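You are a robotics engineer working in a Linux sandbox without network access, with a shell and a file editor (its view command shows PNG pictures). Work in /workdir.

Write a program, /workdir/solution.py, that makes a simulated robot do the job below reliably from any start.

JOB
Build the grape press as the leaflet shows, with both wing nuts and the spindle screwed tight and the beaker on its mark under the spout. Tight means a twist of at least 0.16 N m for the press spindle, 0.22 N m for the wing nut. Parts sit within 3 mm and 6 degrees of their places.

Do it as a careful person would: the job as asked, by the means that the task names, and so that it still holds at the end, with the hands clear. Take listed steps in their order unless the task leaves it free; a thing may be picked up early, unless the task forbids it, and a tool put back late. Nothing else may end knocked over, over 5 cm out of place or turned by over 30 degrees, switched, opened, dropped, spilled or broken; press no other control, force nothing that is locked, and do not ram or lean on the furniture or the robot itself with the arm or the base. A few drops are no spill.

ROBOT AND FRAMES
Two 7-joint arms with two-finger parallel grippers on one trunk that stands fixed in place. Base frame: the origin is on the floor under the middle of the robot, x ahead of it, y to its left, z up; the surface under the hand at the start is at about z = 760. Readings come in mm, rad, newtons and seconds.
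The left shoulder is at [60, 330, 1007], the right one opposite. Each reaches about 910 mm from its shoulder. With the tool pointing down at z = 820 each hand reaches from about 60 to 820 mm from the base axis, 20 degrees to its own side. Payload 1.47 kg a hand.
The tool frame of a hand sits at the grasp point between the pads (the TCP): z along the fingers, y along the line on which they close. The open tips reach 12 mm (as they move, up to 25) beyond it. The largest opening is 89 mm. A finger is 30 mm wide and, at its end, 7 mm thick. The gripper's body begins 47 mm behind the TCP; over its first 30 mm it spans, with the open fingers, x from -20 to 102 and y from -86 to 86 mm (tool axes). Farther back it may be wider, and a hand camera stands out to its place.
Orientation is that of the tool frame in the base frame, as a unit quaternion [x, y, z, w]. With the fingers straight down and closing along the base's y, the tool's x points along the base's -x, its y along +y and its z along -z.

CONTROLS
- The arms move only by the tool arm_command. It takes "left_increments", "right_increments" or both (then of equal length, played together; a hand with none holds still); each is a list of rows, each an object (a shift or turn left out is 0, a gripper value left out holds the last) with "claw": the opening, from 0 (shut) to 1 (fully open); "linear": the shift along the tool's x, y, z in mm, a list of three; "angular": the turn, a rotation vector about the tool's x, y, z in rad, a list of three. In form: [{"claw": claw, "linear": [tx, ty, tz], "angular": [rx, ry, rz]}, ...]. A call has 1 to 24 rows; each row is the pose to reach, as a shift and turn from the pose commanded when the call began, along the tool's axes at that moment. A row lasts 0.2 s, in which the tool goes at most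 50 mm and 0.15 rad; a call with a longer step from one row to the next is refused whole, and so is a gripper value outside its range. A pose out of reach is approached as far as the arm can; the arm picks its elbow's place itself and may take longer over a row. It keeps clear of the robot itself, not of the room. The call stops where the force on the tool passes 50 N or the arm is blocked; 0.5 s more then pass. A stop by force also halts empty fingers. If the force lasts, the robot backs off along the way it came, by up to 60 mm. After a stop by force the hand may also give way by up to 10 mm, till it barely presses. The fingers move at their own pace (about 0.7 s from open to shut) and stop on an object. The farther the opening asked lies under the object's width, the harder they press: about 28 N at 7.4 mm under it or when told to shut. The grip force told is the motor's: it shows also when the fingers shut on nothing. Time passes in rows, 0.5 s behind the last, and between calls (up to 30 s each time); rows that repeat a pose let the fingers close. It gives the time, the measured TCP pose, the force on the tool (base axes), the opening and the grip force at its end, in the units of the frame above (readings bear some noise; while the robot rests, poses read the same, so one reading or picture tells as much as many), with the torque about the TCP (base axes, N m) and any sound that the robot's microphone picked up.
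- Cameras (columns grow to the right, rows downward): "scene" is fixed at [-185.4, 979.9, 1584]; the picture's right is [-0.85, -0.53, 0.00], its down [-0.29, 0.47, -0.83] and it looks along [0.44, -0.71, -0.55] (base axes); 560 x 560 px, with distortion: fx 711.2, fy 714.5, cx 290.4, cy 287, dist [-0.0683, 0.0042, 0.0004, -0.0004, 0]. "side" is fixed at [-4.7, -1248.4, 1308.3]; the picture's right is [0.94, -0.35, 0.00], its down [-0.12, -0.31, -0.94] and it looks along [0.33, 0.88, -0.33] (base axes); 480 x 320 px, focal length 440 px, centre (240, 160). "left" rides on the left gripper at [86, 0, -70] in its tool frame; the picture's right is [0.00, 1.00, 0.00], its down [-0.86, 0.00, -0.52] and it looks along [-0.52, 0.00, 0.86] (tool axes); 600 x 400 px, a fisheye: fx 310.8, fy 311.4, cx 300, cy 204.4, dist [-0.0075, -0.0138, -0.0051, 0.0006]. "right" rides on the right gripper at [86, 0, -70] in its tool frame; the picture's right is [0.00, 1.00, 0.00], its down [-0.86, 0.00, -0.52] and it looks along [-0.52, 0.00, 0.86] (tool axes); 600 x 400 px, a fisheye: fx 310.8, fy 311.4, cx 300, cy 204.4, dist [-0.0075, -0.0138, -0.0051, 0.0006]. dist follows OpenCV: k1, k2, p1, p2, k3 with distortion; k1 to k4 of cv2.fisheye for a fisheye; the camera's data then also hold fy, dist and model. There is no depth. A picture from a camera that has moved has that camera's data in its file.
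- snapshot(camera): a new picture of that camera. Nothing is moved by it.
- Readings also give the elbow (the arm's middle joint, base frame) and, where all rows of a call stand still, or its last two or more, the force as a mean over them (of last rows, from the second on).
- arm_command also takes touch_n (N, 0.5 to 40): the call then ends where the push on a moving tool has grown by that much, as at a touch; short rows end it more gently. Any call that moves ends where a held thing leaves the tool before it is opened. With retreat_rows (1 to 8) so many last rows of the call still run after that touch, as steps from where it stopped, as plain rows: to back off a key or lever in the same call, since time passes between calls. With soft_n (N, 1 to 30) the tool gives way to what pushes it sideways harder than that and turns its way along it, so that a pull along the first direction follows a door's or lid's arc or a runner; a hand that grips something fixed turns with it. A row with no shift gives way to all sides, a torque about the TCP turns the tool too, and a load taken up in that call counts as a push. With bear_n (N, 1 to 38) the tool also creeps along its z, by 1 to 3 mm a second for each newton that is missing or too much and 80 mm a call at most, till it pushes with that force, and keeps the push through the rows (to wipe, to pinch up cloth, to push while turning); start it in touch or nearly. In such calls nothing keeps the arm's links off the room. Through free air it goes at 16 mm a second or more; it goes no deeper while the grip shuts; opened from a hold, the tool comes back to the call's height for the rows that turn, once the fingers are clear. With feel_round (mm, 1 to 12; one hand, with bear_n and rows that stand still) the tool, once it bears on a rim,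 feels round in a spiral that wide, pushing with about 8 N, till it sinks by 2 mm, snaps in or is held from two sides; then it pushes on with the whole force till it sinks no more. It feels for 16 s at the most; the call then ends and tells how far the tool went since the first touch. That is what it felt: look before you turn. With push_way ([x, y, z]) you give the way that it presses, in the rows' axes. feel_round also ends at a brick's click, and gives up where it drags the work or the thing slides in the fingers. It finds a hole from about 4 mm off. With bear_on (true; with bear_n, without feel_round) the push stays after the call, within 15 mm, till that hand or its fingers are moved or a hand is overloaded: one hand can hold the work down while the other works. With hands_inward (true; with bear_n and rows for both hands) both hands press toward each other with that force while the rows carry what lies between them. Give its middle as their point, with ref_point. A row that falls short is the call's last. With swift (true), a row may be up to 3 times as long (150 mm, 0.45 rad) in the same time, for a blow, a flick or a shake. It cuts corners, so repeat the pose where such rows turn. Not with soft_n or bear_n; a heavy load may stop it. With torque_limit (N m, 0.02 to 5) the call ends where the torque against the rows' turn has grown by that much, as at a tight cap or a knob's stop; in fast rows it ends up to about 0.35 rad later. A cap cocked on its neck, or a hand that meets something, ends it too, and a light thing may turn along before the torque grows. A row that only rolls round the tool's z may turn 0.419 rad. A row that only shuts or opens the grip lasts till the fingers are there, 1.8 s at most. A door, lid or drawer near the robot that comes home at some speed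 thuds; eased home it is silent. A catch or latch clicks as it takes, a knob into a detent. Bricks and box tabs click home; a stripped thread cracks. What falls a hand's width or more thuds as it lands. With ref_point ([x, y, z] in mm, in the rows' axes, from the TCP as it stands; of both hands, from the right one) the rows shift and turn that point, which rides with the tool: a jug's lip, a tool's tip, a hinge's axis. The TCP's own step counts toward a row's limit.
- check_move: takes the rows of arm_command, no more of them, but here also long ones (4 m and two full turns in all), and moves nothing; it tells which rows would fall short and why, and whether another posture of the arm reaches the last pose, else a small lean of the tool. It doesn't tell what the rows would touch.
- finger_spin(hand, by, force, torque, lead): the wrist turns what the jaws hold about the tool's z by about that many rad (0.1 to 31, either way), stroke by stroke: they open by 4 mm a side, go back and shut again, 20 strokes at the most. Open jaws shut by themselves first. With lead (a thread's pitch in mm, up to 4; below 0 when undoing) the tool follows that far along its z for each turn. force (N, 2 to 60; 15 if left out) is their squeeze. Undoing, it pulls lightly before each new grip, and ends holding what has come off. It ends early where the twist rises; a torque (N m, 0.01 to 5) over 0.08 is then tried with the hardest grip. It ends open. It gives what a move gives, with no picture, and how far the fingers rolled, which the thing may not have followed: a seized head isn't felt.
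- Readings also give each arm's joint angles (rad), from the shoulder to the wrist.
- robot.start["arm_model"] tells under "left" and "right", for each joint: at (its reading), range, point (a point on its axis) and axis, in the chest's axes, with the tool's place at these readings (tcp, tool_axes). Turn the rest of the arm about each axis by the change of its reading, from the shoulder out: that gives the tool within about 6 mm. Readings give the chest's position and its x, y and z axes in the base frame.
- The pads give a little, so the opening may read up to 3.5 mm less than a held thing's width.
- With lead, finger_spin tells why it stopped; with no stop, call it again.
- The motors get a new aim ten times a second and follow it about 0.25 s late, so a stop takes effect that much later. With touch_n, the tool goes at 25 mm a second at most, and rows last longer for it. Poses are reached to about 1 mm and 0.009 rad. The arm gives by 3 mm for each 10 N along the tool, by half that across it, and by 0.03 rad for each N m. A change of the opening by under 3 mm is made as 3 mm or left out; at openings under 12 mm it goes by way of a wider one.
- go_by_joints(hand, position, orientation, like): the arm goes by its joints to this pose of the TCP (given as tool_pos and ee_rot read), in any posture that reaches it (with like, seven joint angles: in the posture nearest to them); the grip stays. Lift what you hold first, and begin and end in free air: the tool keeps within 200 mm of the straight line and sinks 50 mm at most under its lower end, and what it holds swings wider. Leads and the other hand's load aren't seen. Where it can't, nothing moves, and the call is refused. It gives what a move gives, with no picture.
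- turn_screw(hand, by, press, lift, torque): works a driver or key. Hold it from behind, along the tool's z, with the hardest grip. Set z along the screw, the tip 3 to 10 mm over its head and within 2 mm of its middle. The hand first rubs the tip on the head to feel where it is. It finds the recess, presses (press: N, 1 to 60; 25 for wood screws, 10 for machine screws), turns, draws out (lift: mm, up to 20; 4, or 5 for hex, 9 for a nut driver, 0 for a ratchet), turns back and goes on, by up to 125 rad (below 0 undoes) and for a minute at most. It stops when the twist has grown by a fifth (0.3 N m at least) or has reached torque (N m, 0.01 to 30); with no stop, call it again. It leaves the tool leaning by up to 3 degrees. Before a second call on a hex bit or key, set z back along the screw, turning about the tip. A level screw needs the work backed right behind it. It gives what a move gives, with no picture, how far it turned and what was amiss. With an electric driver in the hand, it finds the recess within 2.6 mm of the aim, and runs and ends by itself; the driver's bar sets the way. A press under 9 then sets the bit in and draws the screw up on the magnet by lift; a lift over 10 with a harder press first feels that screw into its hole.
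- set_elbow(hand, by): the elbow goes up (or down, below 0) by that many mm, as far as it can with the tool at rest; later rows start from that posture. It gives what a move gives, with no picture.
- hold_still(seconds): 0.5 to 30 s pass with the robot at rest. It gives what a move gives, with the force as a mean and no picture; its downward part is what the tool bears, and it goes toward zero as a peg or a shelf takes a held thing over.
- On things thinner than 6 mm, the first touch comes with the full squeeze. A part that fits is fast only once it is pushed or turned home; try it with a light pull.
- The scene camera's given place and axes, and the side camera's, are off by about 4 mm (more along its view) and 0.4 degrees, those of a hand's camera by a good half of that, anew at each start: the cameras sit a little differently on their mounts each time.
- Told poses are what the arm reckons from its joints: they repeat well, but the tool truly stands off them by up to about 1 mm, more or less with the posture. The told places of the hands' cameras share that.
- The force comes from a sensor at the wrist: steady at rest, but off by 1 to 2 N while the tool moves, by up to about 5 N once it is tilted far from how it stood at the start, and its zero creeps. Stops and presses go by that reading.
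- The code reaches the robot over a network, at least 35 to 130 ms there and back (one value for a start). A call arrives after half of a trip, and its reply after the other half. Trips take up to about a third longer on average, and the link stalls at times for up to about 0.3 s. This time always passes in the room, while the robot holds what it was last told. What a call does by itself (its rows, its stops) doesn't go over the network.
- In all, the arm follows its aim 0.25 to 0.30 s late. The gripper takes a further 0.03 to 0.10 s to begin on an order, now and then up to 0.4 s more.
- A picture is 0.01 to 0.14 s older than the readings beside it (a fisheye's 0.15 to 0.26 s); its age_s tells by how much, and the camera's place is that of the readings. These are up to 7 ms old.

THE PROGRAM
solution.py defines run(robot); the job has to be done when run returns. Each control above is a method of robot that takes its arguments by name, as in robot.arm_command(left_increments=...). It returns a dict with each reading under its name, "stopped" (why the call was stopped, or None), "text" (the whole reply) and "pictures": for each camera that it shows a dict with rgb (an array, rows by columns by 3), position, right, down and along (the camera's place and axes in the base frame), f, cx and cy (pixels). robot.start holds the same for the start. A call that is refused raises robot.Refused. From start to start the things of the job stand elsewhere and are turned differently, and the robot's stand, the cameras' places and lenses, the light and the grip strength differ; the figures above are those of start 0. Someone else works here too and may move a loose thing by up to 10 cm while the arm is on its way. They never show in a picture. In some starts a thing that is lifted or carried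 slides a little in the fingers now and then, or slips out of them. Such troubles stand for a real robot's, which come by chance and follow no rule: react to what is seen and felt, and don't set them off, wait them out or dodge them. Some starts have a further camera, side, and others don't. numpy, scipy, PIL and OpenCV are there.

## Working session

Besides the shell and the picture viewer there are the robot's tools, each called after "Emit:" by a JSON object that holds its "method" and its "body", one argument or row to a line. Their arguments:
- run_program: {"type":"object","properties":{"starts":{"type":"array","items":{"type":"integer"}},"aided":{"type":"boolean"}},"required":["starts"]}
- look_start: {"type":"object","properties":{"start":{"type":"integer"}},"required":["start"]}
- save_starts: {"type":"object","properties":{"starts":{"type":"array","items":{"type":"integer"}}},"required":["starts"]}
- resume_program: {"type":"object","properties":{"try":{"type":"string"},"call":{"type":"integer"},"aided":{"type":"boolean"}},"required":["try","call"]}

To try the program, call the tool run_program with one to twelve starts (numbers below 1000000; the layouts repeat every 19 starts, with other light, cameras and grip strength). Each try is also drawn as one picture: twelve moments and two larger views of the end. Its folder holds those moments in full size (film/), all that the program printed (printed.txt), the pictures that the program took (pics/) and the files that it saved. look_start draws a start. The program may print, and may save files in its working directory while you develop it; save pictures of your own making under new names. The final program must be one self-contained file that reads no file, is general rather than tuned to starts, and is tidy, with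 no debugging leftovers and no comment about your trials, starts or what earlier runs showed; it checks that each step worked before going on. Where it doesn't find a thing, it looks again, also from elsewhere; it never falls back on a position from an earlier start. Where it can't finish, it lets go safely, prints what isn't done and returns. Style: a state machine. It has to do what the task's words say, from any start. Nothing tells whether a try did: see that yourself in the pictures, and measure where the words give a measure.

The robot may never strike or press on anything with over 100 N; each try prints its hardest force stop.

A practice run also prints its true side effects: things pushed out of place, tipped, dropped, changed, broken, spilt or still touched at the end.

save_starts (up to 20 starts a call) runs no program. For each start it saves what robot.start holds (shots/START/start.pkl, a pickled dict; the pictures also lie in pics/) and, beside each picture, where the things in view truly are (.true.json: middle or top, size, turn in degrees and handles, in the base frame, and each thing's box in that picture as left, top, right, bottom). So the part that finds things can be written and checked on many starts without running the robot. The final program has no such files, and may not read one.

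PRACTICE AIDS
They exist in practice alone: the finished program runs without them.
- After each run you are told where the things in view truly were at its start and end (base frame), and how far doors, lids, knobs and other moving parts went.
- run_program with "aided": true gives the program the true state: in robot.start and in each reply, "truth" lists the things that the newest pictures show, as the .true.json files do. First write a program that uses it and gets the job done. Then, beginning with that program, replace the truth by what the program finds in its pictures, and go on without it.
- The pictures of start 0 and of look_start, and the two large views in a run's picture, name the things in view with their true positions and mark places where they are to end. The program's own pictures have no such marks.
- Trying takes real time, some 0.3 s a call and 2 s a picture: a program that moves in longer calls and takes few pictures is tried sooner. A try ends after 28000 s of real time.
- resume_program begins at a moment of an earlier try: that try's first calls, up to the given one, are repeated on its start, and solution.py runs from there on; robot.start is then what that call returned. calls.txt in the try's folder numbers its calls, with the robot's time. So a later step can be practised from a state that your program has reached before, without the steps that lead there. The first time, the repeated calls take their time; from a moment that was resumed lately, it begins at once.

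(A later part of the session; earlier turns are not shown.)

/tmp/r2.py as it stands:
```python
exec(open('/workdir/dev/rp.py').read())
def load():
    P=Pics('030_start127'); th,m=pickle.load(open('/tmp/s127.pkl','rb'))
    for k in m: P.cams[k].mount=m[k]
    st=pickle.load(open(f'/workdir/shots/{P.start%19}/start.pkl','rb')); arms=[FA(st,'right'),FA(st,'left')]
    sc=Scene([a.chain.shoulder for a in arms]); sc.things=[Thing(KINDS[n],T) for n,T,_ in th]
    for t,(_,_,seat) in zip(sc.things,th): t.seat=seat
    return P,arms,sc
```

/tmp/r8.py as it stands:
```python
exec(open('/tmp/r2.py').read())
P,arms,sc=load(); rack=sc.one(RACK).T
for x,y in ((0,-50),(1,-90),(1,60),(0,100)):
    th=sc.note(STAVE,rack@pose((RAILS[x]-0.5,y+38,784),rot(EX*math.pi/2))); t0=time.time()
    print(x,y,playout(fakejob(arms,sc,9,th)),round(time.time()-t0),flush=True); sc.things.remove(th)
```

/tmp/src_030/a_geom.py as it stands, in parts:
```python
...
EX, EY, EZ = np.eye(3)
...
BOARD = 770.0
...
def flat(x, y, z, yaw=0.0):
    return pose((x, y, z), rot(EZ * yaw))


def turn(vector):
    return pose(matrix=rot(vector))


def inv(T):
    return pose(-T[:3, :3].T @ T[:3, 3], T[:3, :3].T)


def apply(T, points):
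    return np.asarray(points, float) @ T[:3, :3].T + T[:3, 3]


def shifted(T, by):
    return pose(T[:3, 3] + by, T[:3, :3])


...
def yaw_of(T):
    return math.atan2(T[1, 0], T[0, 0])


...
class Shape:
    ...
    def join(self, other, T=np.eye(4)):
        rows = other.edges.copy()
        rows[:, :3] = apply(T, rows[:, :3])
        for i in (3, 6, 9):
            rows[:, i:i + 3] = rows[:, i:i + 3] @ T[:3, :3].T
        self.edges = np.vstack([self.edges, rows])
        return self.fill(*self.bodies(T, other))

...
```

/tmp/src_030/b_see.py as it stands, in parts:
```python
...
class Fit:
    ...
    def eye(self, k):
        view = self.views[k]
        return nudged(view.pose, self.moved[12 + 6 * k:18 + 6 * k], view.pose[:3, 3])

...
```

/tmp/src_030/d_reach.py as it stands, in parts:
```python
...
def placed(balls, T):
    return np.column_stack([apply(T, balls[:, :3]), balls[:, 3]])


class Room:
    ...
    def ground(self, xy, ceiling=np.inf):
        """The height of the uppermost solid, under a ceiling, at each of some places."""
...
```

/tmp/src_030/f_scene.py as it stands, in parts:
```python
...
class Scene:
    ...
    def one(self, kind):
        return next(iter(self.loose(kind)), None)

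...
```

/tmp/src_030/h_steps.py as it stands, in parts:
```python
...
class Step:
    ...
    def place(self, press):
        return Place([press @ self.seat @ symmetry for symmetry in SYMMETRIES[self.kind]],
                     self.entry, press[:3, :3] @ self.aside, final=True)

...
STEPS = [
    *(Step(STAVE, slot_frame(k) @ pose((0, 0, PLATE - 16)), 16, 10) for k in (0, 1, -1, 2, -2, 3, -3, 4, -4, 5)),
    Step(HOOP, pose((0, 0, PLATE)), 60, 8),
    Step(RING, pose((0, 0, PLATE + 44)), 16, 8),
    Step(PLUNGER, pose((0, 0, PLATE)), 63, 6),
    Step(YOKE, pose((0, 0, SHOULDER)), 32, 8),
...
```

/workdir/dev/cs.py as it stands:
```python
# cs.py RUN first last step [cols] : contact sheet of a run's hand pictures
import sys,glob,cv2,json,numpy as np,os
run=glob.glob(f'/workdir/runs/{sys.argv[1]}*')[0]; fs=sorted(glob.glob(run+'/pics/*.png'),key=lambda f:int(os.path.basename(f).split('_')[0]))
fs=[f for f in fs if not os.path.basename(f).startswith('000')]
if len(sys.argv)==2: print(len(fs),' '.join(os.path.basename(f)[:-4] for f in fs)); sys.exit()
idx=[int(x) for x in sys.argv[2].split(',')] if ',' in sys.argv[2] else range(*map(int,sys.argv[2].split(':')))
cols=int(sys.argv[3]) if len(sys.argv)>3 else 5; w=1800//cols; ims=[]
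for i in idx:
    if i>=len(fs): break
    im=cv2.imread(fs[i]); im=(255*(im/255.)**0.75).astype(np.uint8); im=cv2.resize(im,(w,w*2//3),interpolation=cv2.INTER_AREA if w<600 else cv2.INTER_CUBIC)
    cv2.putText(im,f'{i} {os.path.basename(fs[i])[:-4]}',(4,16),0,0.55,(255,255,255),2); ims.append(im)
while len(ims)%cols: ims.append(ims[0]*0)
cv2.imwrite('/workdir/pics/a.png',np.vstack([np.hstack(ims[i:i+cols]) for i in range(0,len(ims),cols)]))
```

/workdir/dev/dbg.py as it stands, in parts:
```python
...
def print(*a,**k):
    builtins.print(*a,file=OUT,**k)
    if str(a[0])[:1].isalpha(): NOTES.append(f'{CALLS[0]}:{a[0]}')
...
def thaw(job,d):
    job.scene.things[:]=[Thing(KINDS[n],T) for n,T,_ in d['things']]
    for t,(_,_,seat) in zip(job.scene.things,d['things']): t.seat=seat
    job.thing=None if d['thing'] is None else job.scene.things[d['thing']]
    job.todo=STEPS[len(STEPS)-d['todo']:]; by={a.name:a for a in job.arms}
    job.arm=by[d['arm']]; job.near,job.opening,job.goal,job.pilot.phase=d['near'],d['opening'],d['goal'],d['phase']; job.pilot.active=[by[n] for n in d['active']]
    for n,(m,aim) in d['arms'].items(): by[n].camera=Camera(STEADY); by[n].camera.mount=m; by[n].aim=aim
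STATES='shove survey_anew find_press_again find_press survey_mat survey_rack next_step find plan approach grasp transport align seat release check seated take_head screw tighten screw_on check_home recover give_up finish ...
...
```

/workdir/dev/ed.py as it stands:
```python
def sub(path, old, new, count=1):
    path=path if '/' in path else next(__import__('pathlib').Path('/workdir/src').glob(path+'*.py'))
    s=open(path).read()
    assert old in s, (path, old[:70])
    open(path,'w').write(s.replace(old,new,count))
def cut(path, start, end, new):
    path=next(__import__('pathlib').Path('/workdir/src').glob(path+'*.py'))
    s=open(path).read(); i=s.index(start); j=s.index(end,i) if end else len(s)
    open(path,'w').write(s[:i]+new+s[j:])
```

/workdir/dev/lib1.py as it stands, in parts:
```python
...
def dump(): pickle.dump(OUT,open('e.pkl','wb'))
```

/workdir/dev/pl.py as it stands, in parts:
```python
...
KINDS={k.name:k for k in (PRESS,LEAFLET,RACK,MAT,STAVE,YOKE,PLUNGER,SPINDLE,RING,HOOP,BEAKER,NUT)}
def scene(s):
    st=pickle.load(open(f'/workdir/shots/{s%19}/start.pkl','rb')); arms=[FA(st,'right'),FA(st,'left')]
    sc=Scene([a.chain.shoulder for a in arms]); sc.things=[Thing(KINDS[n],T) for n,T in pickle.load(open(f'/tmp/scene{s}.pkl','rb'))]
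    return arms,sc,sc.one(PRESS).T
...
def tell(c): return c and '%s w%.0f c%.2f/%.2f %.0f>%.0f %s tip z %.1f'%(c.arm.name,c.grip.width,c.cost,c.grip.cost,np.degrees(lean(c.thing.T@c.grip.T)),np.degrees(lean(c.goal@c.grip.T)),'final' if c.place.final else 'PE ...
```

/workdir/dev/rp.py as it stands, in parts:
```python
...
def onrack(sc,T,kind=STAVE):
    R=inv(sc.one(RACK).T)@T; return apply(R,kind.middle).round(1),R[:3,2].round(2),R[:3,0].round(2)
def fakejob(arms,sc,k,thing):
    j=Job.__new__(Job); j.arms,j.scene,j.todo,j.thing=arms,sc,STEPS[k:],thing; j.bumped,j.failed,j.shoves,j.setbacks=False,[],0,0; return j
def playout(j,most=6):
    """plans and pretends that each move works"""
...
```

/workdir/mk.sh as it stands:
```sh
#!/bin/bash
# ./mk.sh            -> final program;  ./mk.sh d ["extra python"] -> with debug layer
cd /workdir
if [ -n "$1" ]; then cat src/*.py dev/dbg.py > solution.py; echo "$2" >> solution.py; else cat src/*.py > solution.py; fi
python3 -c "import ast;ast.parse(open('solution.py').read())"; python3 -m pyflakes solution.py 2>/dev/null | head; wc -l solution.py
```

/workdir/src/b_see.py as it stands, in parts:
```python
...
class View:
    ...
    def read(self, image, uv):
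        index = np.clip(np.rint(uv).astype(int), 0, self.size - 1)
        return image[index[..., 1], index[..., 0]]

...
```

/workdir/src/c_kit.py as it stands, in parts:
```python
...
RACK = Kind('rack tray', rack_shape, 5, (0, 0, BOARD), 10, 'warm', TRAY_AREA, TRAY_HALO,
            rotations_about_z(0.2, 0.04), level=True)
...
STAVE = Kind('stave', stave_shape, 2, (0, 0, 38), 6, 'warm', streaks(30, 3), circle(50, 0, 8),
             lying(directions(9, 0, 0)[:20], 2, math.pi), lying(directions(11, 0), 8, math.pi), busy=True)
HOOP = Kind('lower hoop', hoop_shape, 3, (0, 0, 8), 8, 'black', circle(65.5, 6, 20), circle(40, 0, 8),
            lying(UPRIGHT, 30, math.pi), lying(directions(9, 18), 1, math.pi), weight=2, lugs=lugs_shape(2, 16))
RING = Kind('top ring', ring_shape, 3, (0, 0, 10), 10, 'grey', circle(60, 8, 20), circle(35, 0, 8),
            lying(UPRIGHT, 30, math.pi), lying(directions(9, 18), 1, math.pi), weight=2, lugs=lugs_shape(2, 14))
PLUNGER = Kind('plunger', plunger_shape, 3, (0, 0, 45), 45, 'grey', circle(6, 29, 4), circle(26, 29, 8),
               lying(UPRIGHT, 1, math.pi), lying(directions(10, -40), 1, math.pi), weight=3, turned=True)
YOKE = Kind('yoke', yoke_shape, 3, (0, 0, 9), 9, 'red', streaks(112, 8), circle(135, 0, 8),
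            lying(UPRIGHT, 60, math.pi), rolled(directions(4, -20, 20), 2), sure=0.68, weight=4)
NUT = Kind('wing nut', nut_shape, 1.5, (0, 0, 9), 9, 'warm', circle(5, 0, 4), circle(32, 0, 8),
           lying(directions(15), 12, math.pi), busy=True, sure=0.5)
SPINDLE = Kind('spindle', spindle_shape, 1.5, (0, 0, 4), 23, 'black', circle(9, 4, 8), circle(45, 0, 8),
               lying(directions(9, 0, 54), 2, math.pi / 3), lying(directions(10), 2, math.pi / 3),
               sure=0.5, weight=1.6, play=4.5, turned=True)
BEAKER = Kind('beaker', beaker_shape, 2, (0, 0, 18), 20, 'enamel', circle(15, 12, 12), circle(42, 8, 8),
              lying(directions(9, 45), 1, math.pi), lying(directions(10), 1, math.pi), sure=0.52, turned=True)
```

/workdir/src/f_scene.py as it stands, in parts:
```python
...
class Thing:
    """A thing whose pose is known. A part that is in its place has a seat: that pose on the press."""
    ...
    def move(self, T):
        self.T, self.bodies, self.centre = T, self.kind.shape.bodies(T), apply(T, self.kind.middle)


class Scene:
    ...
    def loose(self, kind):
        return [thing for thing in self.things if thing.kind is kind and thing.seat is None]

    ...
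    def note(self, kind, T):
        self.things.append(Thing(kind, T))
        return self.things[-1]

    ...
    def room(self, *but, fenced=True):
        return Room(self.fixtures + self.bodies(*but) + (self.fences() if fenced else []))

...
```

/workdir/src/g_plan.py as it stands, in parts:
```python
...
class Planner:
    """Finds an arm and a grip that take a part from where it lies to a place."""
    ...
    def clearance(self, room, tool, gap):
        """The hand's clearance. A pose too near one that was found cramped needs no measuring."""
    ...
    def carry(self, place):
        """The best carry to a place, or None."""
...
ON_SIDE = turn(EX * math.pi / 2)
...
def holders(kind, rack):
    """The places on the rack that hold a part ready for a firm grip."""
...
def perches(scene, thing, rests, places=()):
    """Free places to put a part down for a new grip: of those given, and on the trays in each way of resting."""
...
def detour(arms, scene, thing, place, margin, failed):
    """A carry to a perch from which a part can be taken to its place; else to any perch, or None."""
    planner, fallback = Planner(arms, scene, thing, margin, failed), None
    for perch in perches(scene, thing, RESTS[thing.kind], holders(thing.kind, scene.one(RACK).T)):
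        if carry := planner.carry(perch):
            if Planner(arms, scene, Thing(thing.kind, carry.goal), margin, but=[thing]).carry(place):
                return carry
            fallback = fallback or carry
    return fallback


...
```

```bash
cd /workdir; cat > /tmp/e4.py <<'EOF'
exec(open('/workdir/dev/ed.py').read())
sub('g_','''    planner, fallback = Planner(arms, scene, thing, margin, failed), None
''','''    planner, others = Planner(arms, scene, thing, margin, failed), []
''')
sub('g_','''            fallback = fallback or carry
    return fallback
''','''            others.append(carry)
    return min(others, key=lambda carry: carry.cost, default=None)
''')
EOF
python3 /tmp/e4.py; OPENBLAS_NUM_THREADS=1 timeout -s INT 550 python3 /tmp/r8.py
```

```text
0 -50 ['right w9 c0.86/0.61 0>0 PERCH tip z 786.4', 'left w9 c1.51/0.41 45>45 PERCH tip z 783.3', 'right w9 c0.24/0.09 0>0 final tip z 818.4'] 103
1 -90 ['left w9 c2.49/0.85 15>75 PERCH tip z 788.3', 'right w9 c0.24/0.09 0>0 final tip z 818.4'] 7
1 60 ['right w9 c0.86/0.61 0>0 PERCH tip z 786.4', 'left w9 c1.51/0.41 45>45 PERCH tip z 783.3', 'right w9 c0.24/0.09 0>0 final tip z 818.4'] 91
0 100 ['right w9 c0.85/0.61 0>0 PERCH tip z 786.4', 'left w9 c1.51/0.41 45>45 PERCH tip z 783.3', 'right w9 c0.24/0.09 0>0 final tip z 818.4'] 97
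```

```bash
cd /workdir; grep -n snapshot runs/030_start130/calls.txt | sed -n '68,71p'; awk '$1>=384 && $1<=402' runs/030_start130/calls.txt; grep snapshot runs/030_start127/calls.txt | sed -n '66,69p'; python3 dev/cs.py 030_start130 66:72:1 3
```

```text
409:409 689.1 s snapshot
420:420 703.3 s snapshot
423:423 707.8 s snapshot
426:426 712.2 s snapshot
384 647.5 s hold_still
385 647.5 s snapshot
386 648.7 s arm_command
387 651.1 s arm_command
388 652.1 s arm_command
389 653.7 s arm_command
390 659.0 s arm_command
391 660.3 s go_by_joints
392 661.4 s hold_still
393 661.4 s snapshot
394 662.6 s arm_command
395 664.1 s arm_command
396 664.9 s arm_command
397 669.6 s arm_command
398 670.8 s arm_command
399 672.2 s arm_command
400 673.5 s arm_command
401 674.5 s hold_still
402 674.6 s snapshot
422 720.9 s snapshot
430 733.0 s snapshot
435 740.4 s snapshot
438 744.9 s snapshot
```

View /workdir/pics/a.png

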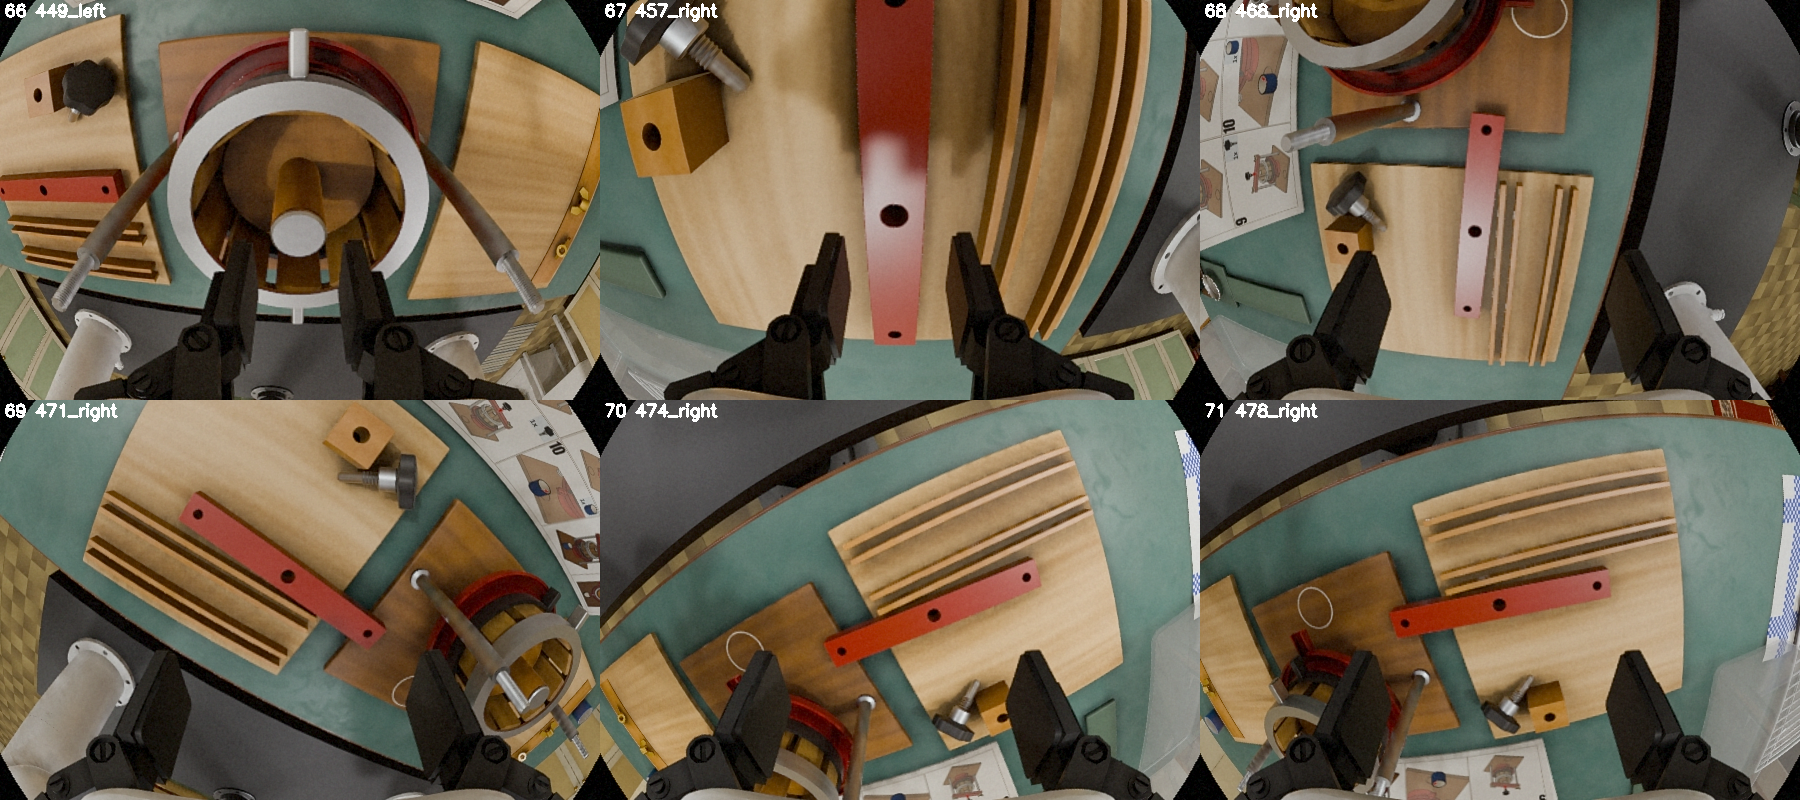

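```bash
cd /workdir; cat > /tmp/ck.py <<'EOF'
exec(open('/workdir/dev/rp.py').read())
for s,call,todo,state in ((130,420,5,'find'),(127,430,9,'next_step')):
    th,m=pickle.load(open(f'/tmp/s{s}.pkl','rb')); st=pickle.load(open(f'/workdir/shots/{s%19}/start.pkl','rb'))
    d=dict(state=state,things=[t for t in th if not(s==130 and t[0]=='yoke')],thing=None,todo=todo,arm='right',near=np.array([375,200,BOARD]),opening=40,goal=None,phase=1.0,active=['right'],
           arms={k:(v,None) for k,v in m.items()},start={k:st[k] for k in ('arm_model','chest position','chest axes')})
    pickle.dump(dict(ck={call:d}),open(f'/workdir/runs/030_start{s}/log.pkl','wb'))
EOF
python3 /tmp/ck.py; sed -i "s/by\[n\].camera.mount=m; by\[n\].aim=aim/by[n].camera.mount=m; by[n].aim=by[n].T if aim is None else aim/" dev/dbg.py; ./mk.sh d "RESUME=('030_start130',420); STOP=14"
```

```text
2604 solution.py
```

Emit:
{"method": "resume_program", "body": {
  "try": "030_start130",
  "call": 420,
  "aided": true
}}

```text
start 130: the program ran to its end; ended at 843 s after 67 calls; force stops 0; side effects: none; picture: runs/031_start130/film.png
truly, at the start (base frame, mm): grape press base middle [418.0, -24.0, 862.0], turned -87.0 degrees; oak stave middle [274.0, 366.0, 808.0], turned -88.0 degrees; oak stave middle [276.0, 314.0, 808.0], turned -88.0 degrees; oak stave middle [278.0, 262.0, 808.0], turned -88.0 degrees; oak stave middle [280.0, 210.0, 808.0], turned -88.0 degrees; oak stave middle [282.0, 158.0, 808.0], turned -88.0 degrees; oak stave middle [329.0, 368.0, 808.0], turned -88.0 degrees; oak stave middle [331.0, 316.0, 808.0], turned -88.0 degrees; oak stave middle [333.0, 264.0, 808.0], turned -88.0 degrees; oak stave middle [335.0, 212.0, 808.0], turned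 -88.0 degrees; oak stave middle [337.0, 160.0, 808.0], turned -88.0 degrees; pressing plunger middle [495.0, 370.0, 808.0], turned 89.0 degrees; press yoke middle [393.0, 267.0, 779.0], turned -88.0 degrees; lower hoop middle [325.0, -272.0, 778.0], turned -90.0 degrees; top ring middle [481.0, -272.0, 779.0], turned -90.0 degrees; juice beaker middle [497.0, -469.0, 778.0], turned -42.0 degrees
truly, at the end (base frame, mm): grape press base middle [418.0, -24.0, 862.0], turned -87.0 degrees; oak stave middle [393.0, -26.0, 856.0], turned 93.0 degrees; oak stave middle [401.0, 8.0, 856.0], turned -123.0 degrees; oak stave middle [428.0, 30.0, 856.0], turned 21.0 degrees; oak stave middle [462.0, 32.0, 856.0], turned -15.0 degrees; oak stave middle [492.0, 13.0, 856.0], turned -51.0 degrees; oak stave middle [405.0, -58.0, 856.0], turned 130.0 degrees; oak stave middle [434.0, -76.0, 856.0], turned 165.0 degrees; oak stave middle [468.0, -75.0, 856.0], turned 22.0 degrees; oak stave middle [495.0, -53.0, 856.0], turned 57.0 degrees; oak stave middle [504.0, -19.0, 856.0], turned -87.0 degrees; pressing plunger middle [449.0, -23.0, 872.0], turned 89.0 degrees; press yoke middle [449.0, -22.0, 941.0], turned -87.0 degrees; lower hoop middle [448.0, -23.0, 842.0], turned 3.0 degrees; top ring middle [449.0, -22.0, 887.0], turned -177.0 degrees; juice beaker middle [497.0, -469.0, 778.0], turned -42.0 degrees
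487:TRUE staves(10) 1.0; beaker 141.3,-448.7,-12.0; hoop -0.2,-0.6,0.0 -90d; plunger 0.8,-0.7,0.0; ring 0.9,0.3,-0.5 -90d; yoke 0.9,0.3,0.0 | 487:END calls 487 t843 real 543 cpu 47 left 4
```

```bash
cd /workdir; cut -c1-160 runs/031_start130/log.txt | head -50; ./mk.sh d "RESUME=('030_start127',430); STOP=10"
```

```text
    ! 420 ['taken']
    ! 420 ['taken']
[420 t703 r405] find 
    tray moved [ 1.7  0.8 -0.2 -0.   0.  -0.7]
    closely yoke v[0, 1, 2] 15.9s (0.92, 1202, array([369.5, 188.5, 778.8]), array([0.01, 0.01, 1.  ]))
    rec yoke v[3, 4, 5] m0.92 e1175 d[ 0.2 -0.   0.   0.1 -0.6 -0. ]
[438 t742 r444] plan 
[438 t742 r455] shove 
    shut 0.0 F[-0.7  0.1 -0.5]
    feel touch [-0.5  0.1  1.9] F[-0.6  0.3  0. ]
[445 t768 r470] find 
    rec yoke v[6, 7, 8] m0.17 e-530 d[-5.7  2.4  2.   3.3  8.5 -0.3]
    closely yoke v[6, 7, 8] 16.3s (0.91, 1203, array([387.5, 191.3, 778.5]), array([-0.  ,  0.01,  1.  ]))
    rec yoke v[9, 10, 11] m0.95 e1189 d[ 0.1  0.   0.1 -0.   0.3 -0. ]
[464 t808 r512] plan 
    right w30 c0.28/0.23 0>0 final [388. 191. 779.]
[464 t808 r513] approach 
    rec yoke v[12] m0.88 e284 d[-0.1 -0.1 -0.1 -0.  -0.  -0. ]
[468 t816 r518] grasp 
    feel free [0.1 0.2 0.1] F[-0.8  0.1 -0.4]
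    shut 30.0 F[-0.8 -0.2 -0.3]
[473 t828 r525] transport 
[474 t832 r530] align 
    hand yoke v13 m0.79 d[-0.2  0.  -0.5 -0.   0.3 -0.1]
    press press base v[13] m0.69 e601 d[ 0.5  0.2 -0.2 -0.   0.   0.1]
[476 t833 r532] seat 
    feel free [0.4 0.4 1.8] F[-1.  -0.3 -0.9]
[480 t840 r538] release 
[482 t842 r539] check 
    press press base v[14] m0.69 e804 d[-0.4 -0.1 -0.3 -0.   0.   0. ]
    rec yoke v[14] m0.87 e218 d[-0.3  0.  -0.1 -0.3  0.1 -0. ]
    off [ 0.1  0.3 -0.5  0.  -0.1 -0.1]
[484 t843 r541] seated 
TRUE staves(10) 1.0; beaker 141.3,-448.7,-12.0; hoop -0.2,-0.6,0.0 -90d; plunger 0.8,-0.7,0.0; ring 0.9,0.3,-0.5 -90d; yoke 0.9,0.3,0.0
END calls 487 t843 real 543 cpu 47 left 4
2604 solution.py
```

Emit:
{"method": "resume_program", "body": {
  "try": "030_start127",
  "call": 430,
  "aided": true
}}

```text
start 127: the program ran to its end; ended at 958 s after 111 calls; force stops 0; side effects: none; picture: runs/032_start127/film.png
truly, at the start (base frame, mm): grape press base middle [423.0, -120.0, 862.0], turned -90.0 degrees; oak stave middle [278.0, 274.0, 808.0], turned -90.0 degrees; oak stave middle [278.0, 222.0, 808.0], turned -90.0 degrees; oak stave middle [278.0, 170.0, 808.0], turned -90.0 degrees; oak stave middle [278.0, 118.0, 808.0], turned -90.0 degrees; oak stave middle [278.0, 66.0, 808.0], turned -90.0 degrees; oak stave middle [333.0, 274.0, 808.0], turned -90.0 degrees; oak stave middle [333.0, 222.0, 808.0], turned -90.0 degrees; oak stave middle [333.0, 170.0, 808.0], turned -90.0 degrees; oak stave middle [333.0, 118.0, 808.0], turned -90.0 degrees; oak stave middle [333.0, 66.0, 808.0], turned -90.0 degrees; pressing plunger middle [493.0, 240.0, 808.0], turned -90.0 degrees; press yoke middle [393.0, 170.0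, 779.0], turned -90.0 degrees; lower hoop middle [325.0, -372.0, 778.0], turned -90.0 degrees; top ring middle [481.0, -372.0, 779.0], turned -90.0 degrees; juice beaker middle [488.0, -511.0, 790.0], turned -90.0 degrees
truly, at the end (base frame, mm): grape press base middle [423.0, -120.0, 862.0], turned -90.0 degrees; oak stave middle [408.0, -153.0, 856.0], turned -54.0 degrees; oak stave middle [435.0, -173.0, 856.0], turned 162.0 degrees; oak stave middle [397.0, -120.0, 856.0], turned -90.0 degrees; oak stave middle [498.0, -154.0, 856.0], turned 54.0 degrees; oak stave middle [498.0, -87.0, 856.0], turned -54.0 degrees; oak stave middle [408.0, -87.0, 856.0], turned -126.0 degrees; oak stave middle [436.0, -67.0, 856.0], turned 18.0 degrees; oak stave middle [470.0, -174.0, 856.0], turned 17.0 degrees; oak stave middle [470.0, -67.0, 856.0], turned -18.0 degrees; oak stave middle [509.0, -120.0, 856.0], turned -90.0 degrees; pressing plunger middle [493.0, 240.0, 808.0], turned -90.0 degrees; press yoke middle [393.0, 170.0, 779.0], turned -90.0 degrees; lower hoop middle [325.0, -372.0, 778.0], turned -90.0 degrees; top ring middle [481.0, -372.0, 779.0], turned -90.0 degrees; juice beaker middle [488.0, -511.0, 790.0], turned -90.0 degrees
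541:TRUE staves(10) 0.7; beaker 155.2,-390.6,0.0; hoop -126.5,-252.5,-64.0 0d; plunger 38.1,360.4,-64.0; ring 29.5,-251.7,-108.5 0d; yoke -61.6,289.9,-162.0 | 541:END calls 541 t958 real 683 cpu 129 left 8
```

```bash
cd /workdir; cut -c1-140 runs/032_start127/log.txt | grep -v "feel\|shut\|press press" | head -40; cat > dev/cover.py <<'EOF'
# cover.py KIND step seed n : planning coverage for random dropped poses
exec(open('/workdir/dev/rp.py').read())
from scipy.spatial import Delaunay
kind=KINDS[sys.argv[1]]; k=int(sys.argv[2]); rng=np.random.default_rng(int(sys.argv[3])); n=int(sys.argv[4])
def fresh(s):
    arms,sc,pr=scene(s)
    for step in STEPS[:k]:
        th=min(sc.loose(step.kind),key=lambda t:math.dist(t.centre,pr[:3,3])); th.move(pr@step.seat); th.seat=step.seat
    return arms,sc,pr
RS={YOKE:[np.eye(4),np.eye(4),turn(EY*math.pi/2)],STAVE:[turn(EY*math.pi/2)]*3+[ON_SIDE],HOOP:[np.eye(4)],RING:[np.eye(4)],PLUNGER:[np.eye(4),turn(EX*1.04)],BEAKER:[np.eye(4),ON_SIDE],SPINDLE:[turn(EX*1.22)],NUT:[np.eye(4),ON_SIDE,turn(EX*math.pi)]}[kind]
starts=[int(os.path.basename(f)[5:-4]) for f in glob.glob('/tmp/scene*.pkl') if os.path.basename(f)[5:-4].isdigit()]
done=0
while done<n:
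    s=int(rng.choice(starts))
    try: arms,sc,pr=fresh(s)
    except Exception: continue
    if not sc.loose(kind): continue
    th=min(sc.loose(kind),key=lambda t:math.dist(t.centre,pr[:3,3])); sc.things.remove(th); room=sc.room(fenced=False)
    for _ in range(300):
        u=rng.random()**1.3; front=apply(pr,(-150,0,0)); xy=((1-u)**2*th.centre+2*u*(1-u)*(0.5*front+0.5*(th.centre+pr[:3,3])/2)+u*u*pr[:3,3])[:2]+rng.normal(0,25,2)
        rest=RS[rng.integers(len(RS))]; yaw=yaw_of(th.T)+rng.normal(0,0.2) if kind is YOKE else rng.uniform(0,6.3)
        T=flat(0,0,0,yaw)@rest; T[:3,3]=(*xy,0)-apply(T,kind.middle)
        pts=placed(kind.balls,T)[:,:3]; gap=pts[:,2]-room.ground(pts[:,:2],850); T=shifted(T,-EZ*gap.min()); touch=pts[gap<gap.min()+1.5,:2]
        if room.clearance(placed(kind.balls,T),2)<-0.7: continue
        try:
            if kind in(YOKE,STAVE,HOOP,RING) and Delaunay(touch).find_simplex(xy)<0: continue
        except Exception: continue
        break
    else: continue
    th=sc.note(kind,T); t0=time.time(); r=playout(fakejob(arms,sc,k,th)); done+=1
    ok='ok ' if 'final' in r[-1] else 'BAD'
    print(ok,s,apply(inv(pr),apply(T,kind.middle)).round(0),'rack',onrack(sc,T,kind)[0].round(0),(inv(pr)@T)[:3,2].round(1),[x if len(x)<7 else ' '.join(x.split()[1:4]) for x in r],round(time.time()-t0),flush=True)
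    if ok=='BAD': pickle.dump((s,k,T),open(f'/tmp/bad_{kind.name[-4:]}_{sys.argv[3]}_{done}.pkl','wb'))
EOF
ls /tmp/scene*.pkl | tr '\n' ' '
OPENBLAS_NUM_THREADS=1 timeout -s INT 560 python3 dev/cover.py yoke 13 1 60 > /tmp/cy.txt 2>&1 &
OPENBLAS_NUM_THREADS=1 timeout -s INT 560 python3 dev/cover.py stave 5 1 60 > /tmp/cs.txt 2>&1; wait; cut -c1-170 /tmp/cy.txt | grep -v "^ \|^Trace\|^Key"; cut -c1-170 /tmp/cs.txt | grep -v "^ \|^Trace\|^Key"
```

```text
    ! 430 ['taken']
    ! 430 ['taken']
[430 t733 r421] next_step === 9 stave
[430 t733 r421] find 
    rec stave v[0, 1, 2] m0.29 e-64 d[-0.  -2.9  2.3 -1.1 -0.2 -0. ]
    closely stave v[0, 1, 2] 21.2s (0.68, 180, array([278.4, 119.5, 783.8]), array([-0., -1.,  0.]))
    rec stave v[3, 4, 5] m0.75 e219 d[ 0.5 -1.2 -1.2  0.2 -1.9 -0.5]
[450 t783 r468] plan 
    right w9 c0.86/0.61 3>0 PERCH [279. 118. 784.]
[450 t783 r564] approach 
    rec stave v[6] m0.73 e70 d[ 0.1  0.9  0.1 -0.   0.   0. ]
[454 t819 r578] grasp 
[459 t826 r583] transport 
[460 t829 r585] align 
    hand stave v7 m0.63 d[-0.2  0.1  0.8 -0.1 -0.5  0. ]
[462 t830 r587] seat 
[466 t835 r591] release 
[468 t837 r592] find 
    rec stave v[8, 9, 10] m0.70 e194 d[-0.2 -0.2 -1.3  0.4  0.3 -0.2]
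[480 t853 r603] plan 
    left w9 c1.54/0.41 45>45 PERCH [443.  89. 784.]
[480 t853 r609] approach 
    rec stave v[11] m0.77 e82 d[-1.1 -0.1  0.  -0.  -0.   0. ]
[487 t870 r618] grasp 
[492 t880 r623] transport 
[495 t888 r630] align 
    hand stave v12 m0.65 d[ 0.3 -0.   0.5 -0.1 -0.3  0.1]
[497 t889 r632] seat 
[501 t895 r637] release 
[503 t897 r638] find 
    rec stave v[13, 14, 15] m0.72 e209 d[ 0.7 -1.1 -0.7  0.3  0.6  0.1]
[514 t912 r649] plan 
    right w9 c0.24/0.09 0>0 final [333.  64. 808.]
[514 t912 r649] approach 
    rec stave v[16] m0.81 e80 d[ 0.2 -0.5 -0.1  0.   0.  -0. ]
[521 t927 r657] grasp 
[526 t935 r661] transport 
[528 t945 r669] align 
    hand stave v17 m0.69 d[-0.5  0.2  4.7  0.1  0.4  0. ]
[530 t946 r671] seat 
/tmp/scene0.pkl /tmp/scene1.pkl /tmp/scene10.pkl /tmp/scene11.pkl /tmp/scene12.pkl /tmp/scene13.pkl /tmp/scene14.pkl /tmp/scene15.pkl /tmp/scene16.pkl /tmp/scene17.pkl /tmp/scene18.pkl /tmp/scene2.pkl /tmp/scene3.pkl /tmp/scene4.pkl /tmp/scene5.pkl /tmp/scene6.pkl /tmp/scene7.pkl /tmp/scene8.pkl /tmp/scene9.pkl ok  11 [-113.  221.  794.] rack [-62. -69. 794.] [0. 0. 1.] ['w30 c0.28/0.23 0>0'] 0
BAD 11 [-51. 267. 785.] rack [  0. -23. 785.] [-1.   0.1  0. ] ['w18 c0.90/0.06 0>43', 'w18 c1.30/0.06 43>43', 'w18 c1.30/0.06 43>43', 'w18 c1.30/0.06 43>43', 'w18 c1.30/
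BAD 13 [-37. 234. 785.] rack [ 12. -54. 785.] [ 1.  -0.2  0. ] ['w18 c0.90/0.06 0>43', 'w18 c1.30/0.06 43>43', 'w18 c1.30/0.06 43>43', 'w18 c1.30/0.06 43>43', 'w18 c1.30/
BAD 12 [-32. 232. 785.] rack [-19. -42. 785.] [ 1. -0. -0.] ['w18 c0.90/0.06 0>43', 'w18 c1.30/0.06 43>43', 'w18 c1.30/0.06 43>43', 'w18 c1.30/0.06 43>43', 'w18 c1.30/0.0
BAD 15 [-47. 252. 785.] rack [-30. -45. 785.] [ 1. -0. -0.] ['w18 c0.90/0.06 0>43', 'w18 c1.30/0.06 43>43', 'w18 c1.30/0.06 43>43', 'w18 c1.30/0.06 43>43', 'w18 c1.30/0.0
ok  10 [-84. 249. 794.] rack [-65. -33. 794.] [ 0. -0.  1.] ['w30 c0.28/0.23 0>0'] 0
ok  6 [-36. 277. 779.] rack [-20.   3. 779.] [0. 0. 1.] ['w30 c0.38/0.23 0>0'] 0
ok  9 [-86. 305. 779.] rack [-29.  15. 779.] [-0. -0.  1.] ['w30 c0.56/0.23 0>0'] 0
BAD 5 [-42. 301. 785.] rack [-18. -11. 785.] [-1.   0.2  0. ] ['w18 c0.90/0.06 0>43', 'w18 c1.30/0.06 43>43', 'w18 c1.30/0.06 43>43', 'w18 c1.30/0.06 43>43', 'w18 c1.30/0
ok  18 [-60. 297. 779.] rack [ -9.  -7. 779.] [0. 0. 1.] ['w30 c0.28/0.23 0>0'] 0
BAD 17 [-68. 234. 785.] rack [-31. -49. 785.] [ 1.  0. -0.] ['w18 c0.90/0.06 0>43', 'w18 c1.30/0.06 43>43', 'w18 c1.30/0.06 43>43', 'w18 c1.30/0.06 43>43', 'w18 c1.30/0.0
ok  0 [-97. 194. 794.] rack [-61. -89. 794.] [ 0. -0.  1.] ['w30 c0.28/0.23 0>0'] 0
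ok  11 [-146.  178.  790.] rack [ -95. -112.  790.] [ 1.   0.2 -0. ] ['w28 c1.99/0.66 30>60', 'w9 c0.37/0.26 0>0'] 5
ok  17 [-51.  39. 839.] rack [ -13. -244.  839.] [-0.3  0.9 -0. ] ['w28 c1.56/0.31 45>45', 'w9 c0.37/0.26 0>0'] 2
ok  7 [-106.  153.  774.] rack [ -86. -149.  774.] [ 1.  0. -0.] ['w9 c1.78/0.63 30>60'] 2
ok  10 [-71. 114. 776.] rack [ -50. -167.  776.] [-1.  -0.2  0. ] ['w28 c2.48/0.82 15>75', 'w9 c0.37/0.26 0>0'] 2
ok  14 [-145.  264.  790.] rack [-120.  -43.  790.] [-0.9 -0.5  0. ] ['w28 c1.97/0.69 45>45', 'w9 c0.37/0.26 0>0'] 3
ok  12 [-44.  36. 839.] rack [ -36. -238.  839.] [ 0.1 -1.   0. ] ['w28 c2.57/0.82 15>75', 'w9 c0.37/0.26 0>0'] 2
ok  6 [-24.  47. 839.] rack [ -10. -227.  838.] [ 0.3  0.9 -0. ] ['w28 c2.37/0.82 15>75', 'w9 c0.37/0.26 0>0'] 2
ok  17 [-100.   72.  776.] rack [ -62. -212.  776.] [ 0.2  1.  -0. ] ['w28 c2.39/0.82 15>75', 'w9 c0.37/0.26 0>0'] 2
ok  15 [-58.  21. 839.] rack [  -9. -276.  838.] [-0.6 -0.8  0. ] ['w28 c2.26/0.68 15>75', 'w9 c0.37/0.26 0>0'] 2
ok  16 [-177.  164.  784.] rack [-145. -128.  784.] [-1.   0.2 -0. ] ['w9 c1.35/0.21 15>75'] 2
ok  4 [-107.  108.  776.] rack [ -55. -178.  776.] [ 0.4 -0.9 -0. ] ['w28 c1.47/0.21 45>45', 'w9 c0.37/0.26 0>0'] 2
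ok  18 [-79.  78. 776.] rack [ -32. -225.  776.] [-0.5 -0.9  0. ] ['w76 c1.72/0.17 0>0', 'w28 c2.58/0.82 15>75', 'w9 c0.37/0.26 0>0'] 19
ok  4 [-48.  17. 839.] rack [   4. -270.  839.] [-1.   0.1  0. ] ['w28 c1.64/0.22 30>60', 'w9 c0.37/0.26 0>0'] 2
ok  6 [-133.  219.  790.] rack [-118.  -54.  790.] [-0.3  1.  -0. ] ['w28 c1.93/0.37 15>75', 'w9 c0.37/0.26 0>0'] 4
ok  7 [-78.  64. 786.] rack [ -52. -236.  786.] [0.7 0.8 0. ] ['w76 c1.65/0.27 15>15', 'w9 c1.36/0.39 30>60'] 23
ok  15 [-80. 101. 776.] rack [ -42. -200.  776.] [ 1. -0. -0.] ['w28 c2.41/0.82 15>75', 'w9 c0.37/0.26 0>0'] 2
BAD 13 [  0.  22. 839.] rack [  50. -266.  838.] [ 0.4 -0.9  0. ] ['drag', 'w28 c1.96/0.82 15>15', 'w28 c1.79/0.82 15>15', 'w28 c1.79/0.82 15>15', 'w28 c1.79/0.82 15>15',
ok  1 [-124.  101.  776.] rack [ -94. -187.  776.] [-0.9  0.4  0. ] ['w28 c1.40/0.16 45>45', 'w9 c0.37/0.26 0>0'] 2
ok  5 [-93.  79. 776.] rack [ -64. -234.  776.] [-0.  1. -0.] ['w28 c2.37/0.82 15>75', 'w9 c0.37/0.26 0>0'] 1
ok  7 [-89. 261. 789.] rack [-76. -40. 790.] [-1.  -0.1  0. ] ['w28 c1.50/0.17 30>60', 'w9 c0.37/0.26 0>0'] 3
ok  7 [-92.  92. 776.] rack [ -68. -209.  776.] [-0.9 -0.4  0. ] ['w28 c2.37/0.82 15>75', 'w9 c0.37/0.26 0>0'] 2
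ok  18 [-170.  253.  789.] rack [-120.  -49.  790.] [ 0.6  0.8 -0. ] ['w28 c2.55/0.82 15>75', 'w9 c0.37/0.26 0>0'] 4
ok  13 [-84.  65. 776.] rack [ -34. -223.  776.] [0.5 0.9 0. ] ['w77 c2.47/0.85 45>45', 'w28 c2.43/0.82 15>75', 'w9 c0.37/0.26 0>0'] 16
ok  5 [-126.  233.  784.] rack [-100.  -81.  784.] [-0.2 -1.   0. ] ['w9 c2.68/0.61 0>90'] 34
ok  3 [-61.  -2. 839.] rack [ -27. -303.  838.] [ 1.   0.2 -0. ] ['w28 c1.40/0.15 30>60', 'w9 c0.37/0.26 0>0'] 2
ok  0 [-129.   94.  776.] rack [-106. -184.  776.] [-0.3 -1.  -0. ] ['w28 c2.91/0.87 15>75', 'w9 c0.37/0.26 0>0'] 3
ok  11 [-167.  258.  790.] rack [-116.  -32.  790.] [ 0.2  1.  -0. ] ['w28 c1.57/0.15 30>60', 'w9 c0.37/0.26 0>0'] 3
ok  6 [-135.  158.  790.] rack [-121. -115.  790.] [ 1.   0.1 -0. ] ['w28 c1.26/0.12 45>45', 'w9 c0.37/0.26 0>0'] 3
ok  2 [-32.  -5. 839.] rack [  12. -300.  839.] [ 0.1 -1.  -0. ] ['w28 c2.94/0.87 15>75', 'w9 c0.37/0.26 0>0'] 1
ok  3 [-127.  200.  790.] rack [ -98. -103.  790.] [ 0.7 -0.7 -0. ] ['w28 c2.42/0.82 15>75', 'w9 c0.37/0.26 0>0'] 4
ok  2 [-113.   91.  786.] rack [ -62. -199.  786.] [ 0.2 -1.  -0. ] ['w9 c1.30/0.35 30>60'] 1
ok  11 [-16. -15. 839.] rack [  34. -305.  838.] [-0.6  0.8 -0. ] ['w28 c2.41/0.82 15>75', 'w9 c0.37/0.26 0>0'] 1
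ok  3 [-146.  297.  799.] rack [-120.   -6.  799.] [-0.3  0.9  0. ] ['w9 c1.43/0.39 30>60'] 1
ok  13 [-97. 106. 776.] rack [ -47. -182.  776.] [ 1.  -0.3  0. ] ['w28 c2.43/0.82 15>75', 'w9 c0.37/0.26 0>0'] 2
ok  11 [-120.   89.  776.] rack [ -69. -201.  776.] [ 0.2  1.  -0. ] ['w28 c2.02/0.47 15>75', 'w9 c0.37/0.26 0>0'] 2
BAD 0 [ -0. -39. 839.] rack [   5. -332.  838.] [ 0.9  0.5 -0. ] ['w51 c3.90/0.83 60>60', 'w28 c0.95/0.10 0>0', 'w28 c0.95/0.10 0>0', 'w28 c0.95/0.10 0>0', 'w28 c0.95/0.1
ok  6 [-115.  100.  776.] rack [-101. -172.  776.] [ 0.5 -0.9 -0. ] ['w28 c2.00/0.47 15>75', 'w9 c0.37/0.26 0>0'] 2
ok  16 [-133.  147.  774.] rack [-101. -144.  774.] [-1.  -0.1 -0. ] ['w9 c1.93/0.86 30>60'] 1
ok  9 [-125.  100.  776.] rack [ -69. -190.  776.] [-1. -0. -0.] ['w28 c1.54/0.31 45>45', 'w9 c0.37/0.26 0>0'] 2
ok  10 [-32.  32. 839.] rack [ -11. -249.  838.] [-0.9  0.4  0. ] ['w28 c1.68/0.39 30>60', 'w9 c0.37/0.26 0>0'] 1
ok  11 [-93. 176. 793.] rack [ -42. -114.  792.] [ 1.  -0.2  0. ] ['w28 c1.77/0.52 45>45', 'w9 c0.37/0.26 0>0'] 3
ok  5 [-22.  18. 839.] rack [   8. -293.  839.] [-0.7 -0.7  0. ] ['w28 c2.41/0.82 15>75', 'w9 c0.37/0.26 0>0'] 1
ok  4 [-133.  196.  790.] rack [-80. -90. 790.] [-0.8  0.7  0. ] ['w28 c2.49/0.82 15>75', 'w9 c0.37/0.26 0>0'] 3
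ok  18 [-120.  140.  764.] rack [ -73. -163.  764.] [-1.  -0.2  0. ] ['w76 c1.66/0.11 0>0', 'w28 c2.58/0.82 15>75', 'w9 c0.37/0.26 0>0'] 14
ok  12 [-136.  224.  789.] rack [-122.  -47.  790.] [ 0.4 -0.9  0. ] ['w28 c2.28/0.46 30>60', 'w9 c0.37/0.26 0>0'] 4
ok  5 [-19.   5. 839.] rack [  12. -306.  839.] [-0.8  0.6  0. ] ['w28 c2.37/0.82 15>75', 'w9 c0.37/0.26 0>0'] 1
ok  15 [-123.  225.  790.] rack [-101.  -83.  790.] [ 0.8 -0.7 -0. ] ['w28 c2.41/0.82 15>75', 'w9 c0.37/0.26 0>0'] 3
ok  14 [-48.  22. 839.] rack [  -8. -279.  838.] [ 0.8 -0.7 -0. ] ['w28 c1.54/0.22 30>60', 'w9 c0.37/0.26 0>0'] 2
ok  11 [-129.  172.  790.] rack [ -78. -118.  790.] [ 0.2 -1.   0. ] ['w28 c2.41/0.82 15>75', 'w9 c0.37/0.26 0>0'] 3
ok  16 [-49.  20. 839.] rack [ -16. -270.  838.] [-0.5 -0.9  0. ] ['w28 c2.37/0.82 15>75', 'w9 c0.37/0.26 0>0'] 2
ok  12 [-87.  89. 776.] rack [ -78. -183.  776.] [-0.8 -0.7  0. ] ['w76 c1.66/0.11 0>0', 'w28 c2.57/0.82 15>75', 'w9 c0.37/0.26 0>0'] 21
ok  2 [-77.  99. 776.] rack [ -25. -193.  776.] [ 1.  -0.1 -0. ] ['w28 c2.38/0.82 15>75', 'w9 c0.37/0.26 0>0'] 2
ok  0 [-14. -15. 848.] rack [  -6. -306.  848.] [-0.5 -0.9  0. ] ['w9 c1.54/0.27 15>75'] 1
ok  0 [-67. 114. 786.] rack [ -42. -172.  786.] [-0.9 -0.4  0. ] ['w9 c1.37/0.41 45>45'] 1
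ok  17 [-88. 110. 786.] rack [ -50. -174.  786.] [-1. -0.  0.] ['w9 c1.43/0.39 30>60'] 1
ok  0 [-167.  200.  790.] rack [-130.  -74.  790.] [ 0.8  0.6 -0. ] ['w28 c1.52/0.14 60>30', 'w9 c0.37/0.26 0>0'] 4
ok  17 [-138.  272.  789.] rack [-101.  -12.  790.] [ 0.7  0.7 -0. ] ['w28 c2.71/0.82 15>75', 'w9 c0.37/0.26 0>0'] 3
ok  17 [-32.  30. 839.] rack [   6. -254.  839.] [ 0.1  1.  -0. ] ['w28 c2.39/0.82 15>75', 'w9 c0.37/0.26 0>0'] 2
ok  0 [-46. -33. 839.] rack [ -40. -320.  838.] [-0.3  1.   0. ] ['w28 c2.91/0.87 15>75', 'w9 c0.37/0.26 0>0'] 2
ok  14 [-10.  27. 839.] rack [  29. -272.  838.] [ 0.4 -0.9 -0. ] ['drag', 'w28 c0.87/0.10 0>0', 'w28 c0.90/0.10 0>0', 'w28 c2.38/0.82 15>75', 'w9 c0.37/0.26 0>0'] 53
```

```bash
cd /workdir; ls /tmp/bad_*; cat > /tmp/b1.py <<'EOF'
src=open('/workdir/dev/cover.py').read(); sys=__import__('sys'); f=sys.argv[1]; sys.argv=['','stave','5','1','0']
exec(src)
s,k,T=pickle.load(open(f,'rb')); arms,sc,pr=fresh(s); th=min(sc.loose(kind),key=lambda t:math.dist(t.centre,pr[:3,3])); th.move(T)
print([onrack(sc,t.T)[0][:2].round(0).tolist() for t in sc.loose(STAVE)], 'rack',sc.one(RACK).centre)
j=fakejob(arms,sc,k,th)
for i in range(4):
    r=playout(j,1); print(r[0],onrack(sc,th.T),flush=True)
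pl=Planner(arms,sc,th,0.3)
for h in perches(sc,th,[],holders(STAVE,sc.one(RACK).T)):
    c=pl.carry(h); print(onrack(sc,h.poses[0])[0],tell(c), c and tell(Planner(arms, sc, Thing(kind, c.goal), 0.3, but=[th]).carry(STEPS[k].place(pr))))
EOF
OPENBLAS_NUM_THREADS=1 timeout -s INT 560 python3 /tmp/b1.py /tmp/bad_tave_1_17.pkl > /tmp/o1.txt 2>&1 & OPENBLAS_NUM_THREADS=1 timeout -s INT 560 python3 /tmp/b1.py /tmp/bad_tave_1_35.pkl; wait; cat /tmp/o1.txt
```

```text
/tmp/bad_tave_1_17.pkl
/tmp/bad_tave_1_36.pkl
/tmp/bad_yoke_1_11.pkl
/tmp/bad_yoke_1_2.pkl
/tmp/bad_yoke_1_3.pkl
/tmp/bad_yoke_1_4.pkl
/tmp/bad_yoke_1_5.pkl
/tmp/bad_yoke_1_9.pkl
[[50.0, -266.0], [-125.0, 52.0], [-125.0, 104.0], [-71.0, 52.0], [-70.0, 104.0]] rack [402.52 169.16 769.95]
drag (array([  39.4, -284.6,  838.4]), array([ 0.36, -0.93,  0.  ]), array([ 0., -0., -1.]))
left w28 c1.96/0.82 15>15 PERCH tip z 838.3 (array([ -79.1, -537.9,  774.4]), array([ 0.5 , -0.86,  0.  ]), array([ 0., -0., -1.]))
left w28 c1.79/0.82 15>15 PERCH tip z 774.3 (array([ -79.1, -537.9,  774.4]), array([-0.5 , -0.87, -0.  ]), array([ 0., -0., -1.]))
left w28 c1.79/0.82 15>15 PERCH tip z 774.3 (array([ -79.1, -537.9,  774.4]), array([ 0.5 , -0.86,  0.  ]), array([ 0., -0., -1.]))
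[ -70.4 -104.   808. ] None None
[-125.4 -104.   808. ] None None
[-70.4 -52.  808. ] None None
[-125.4  -52.   808. ] None None
[-70.4   0.  808. ] None None
[-125.4   -0.   808. ] None NoneTraceback (most recent call last):
  File "/tmp/b1.py", line 3, in <module>
    s,k,T=pickle.load(open(f,'rb')); arms,sc,pr=fresh(s); th=min(sc.loose(kind),key=lambda t:math.dist(t.centre,pr[:3,3])); th.move(T)
                      ~~~~^^^^^^^^
FileNotFoundError: [Errno 2] No such file or directory: '/tmp/bad_tave_1_35.pkl'
```

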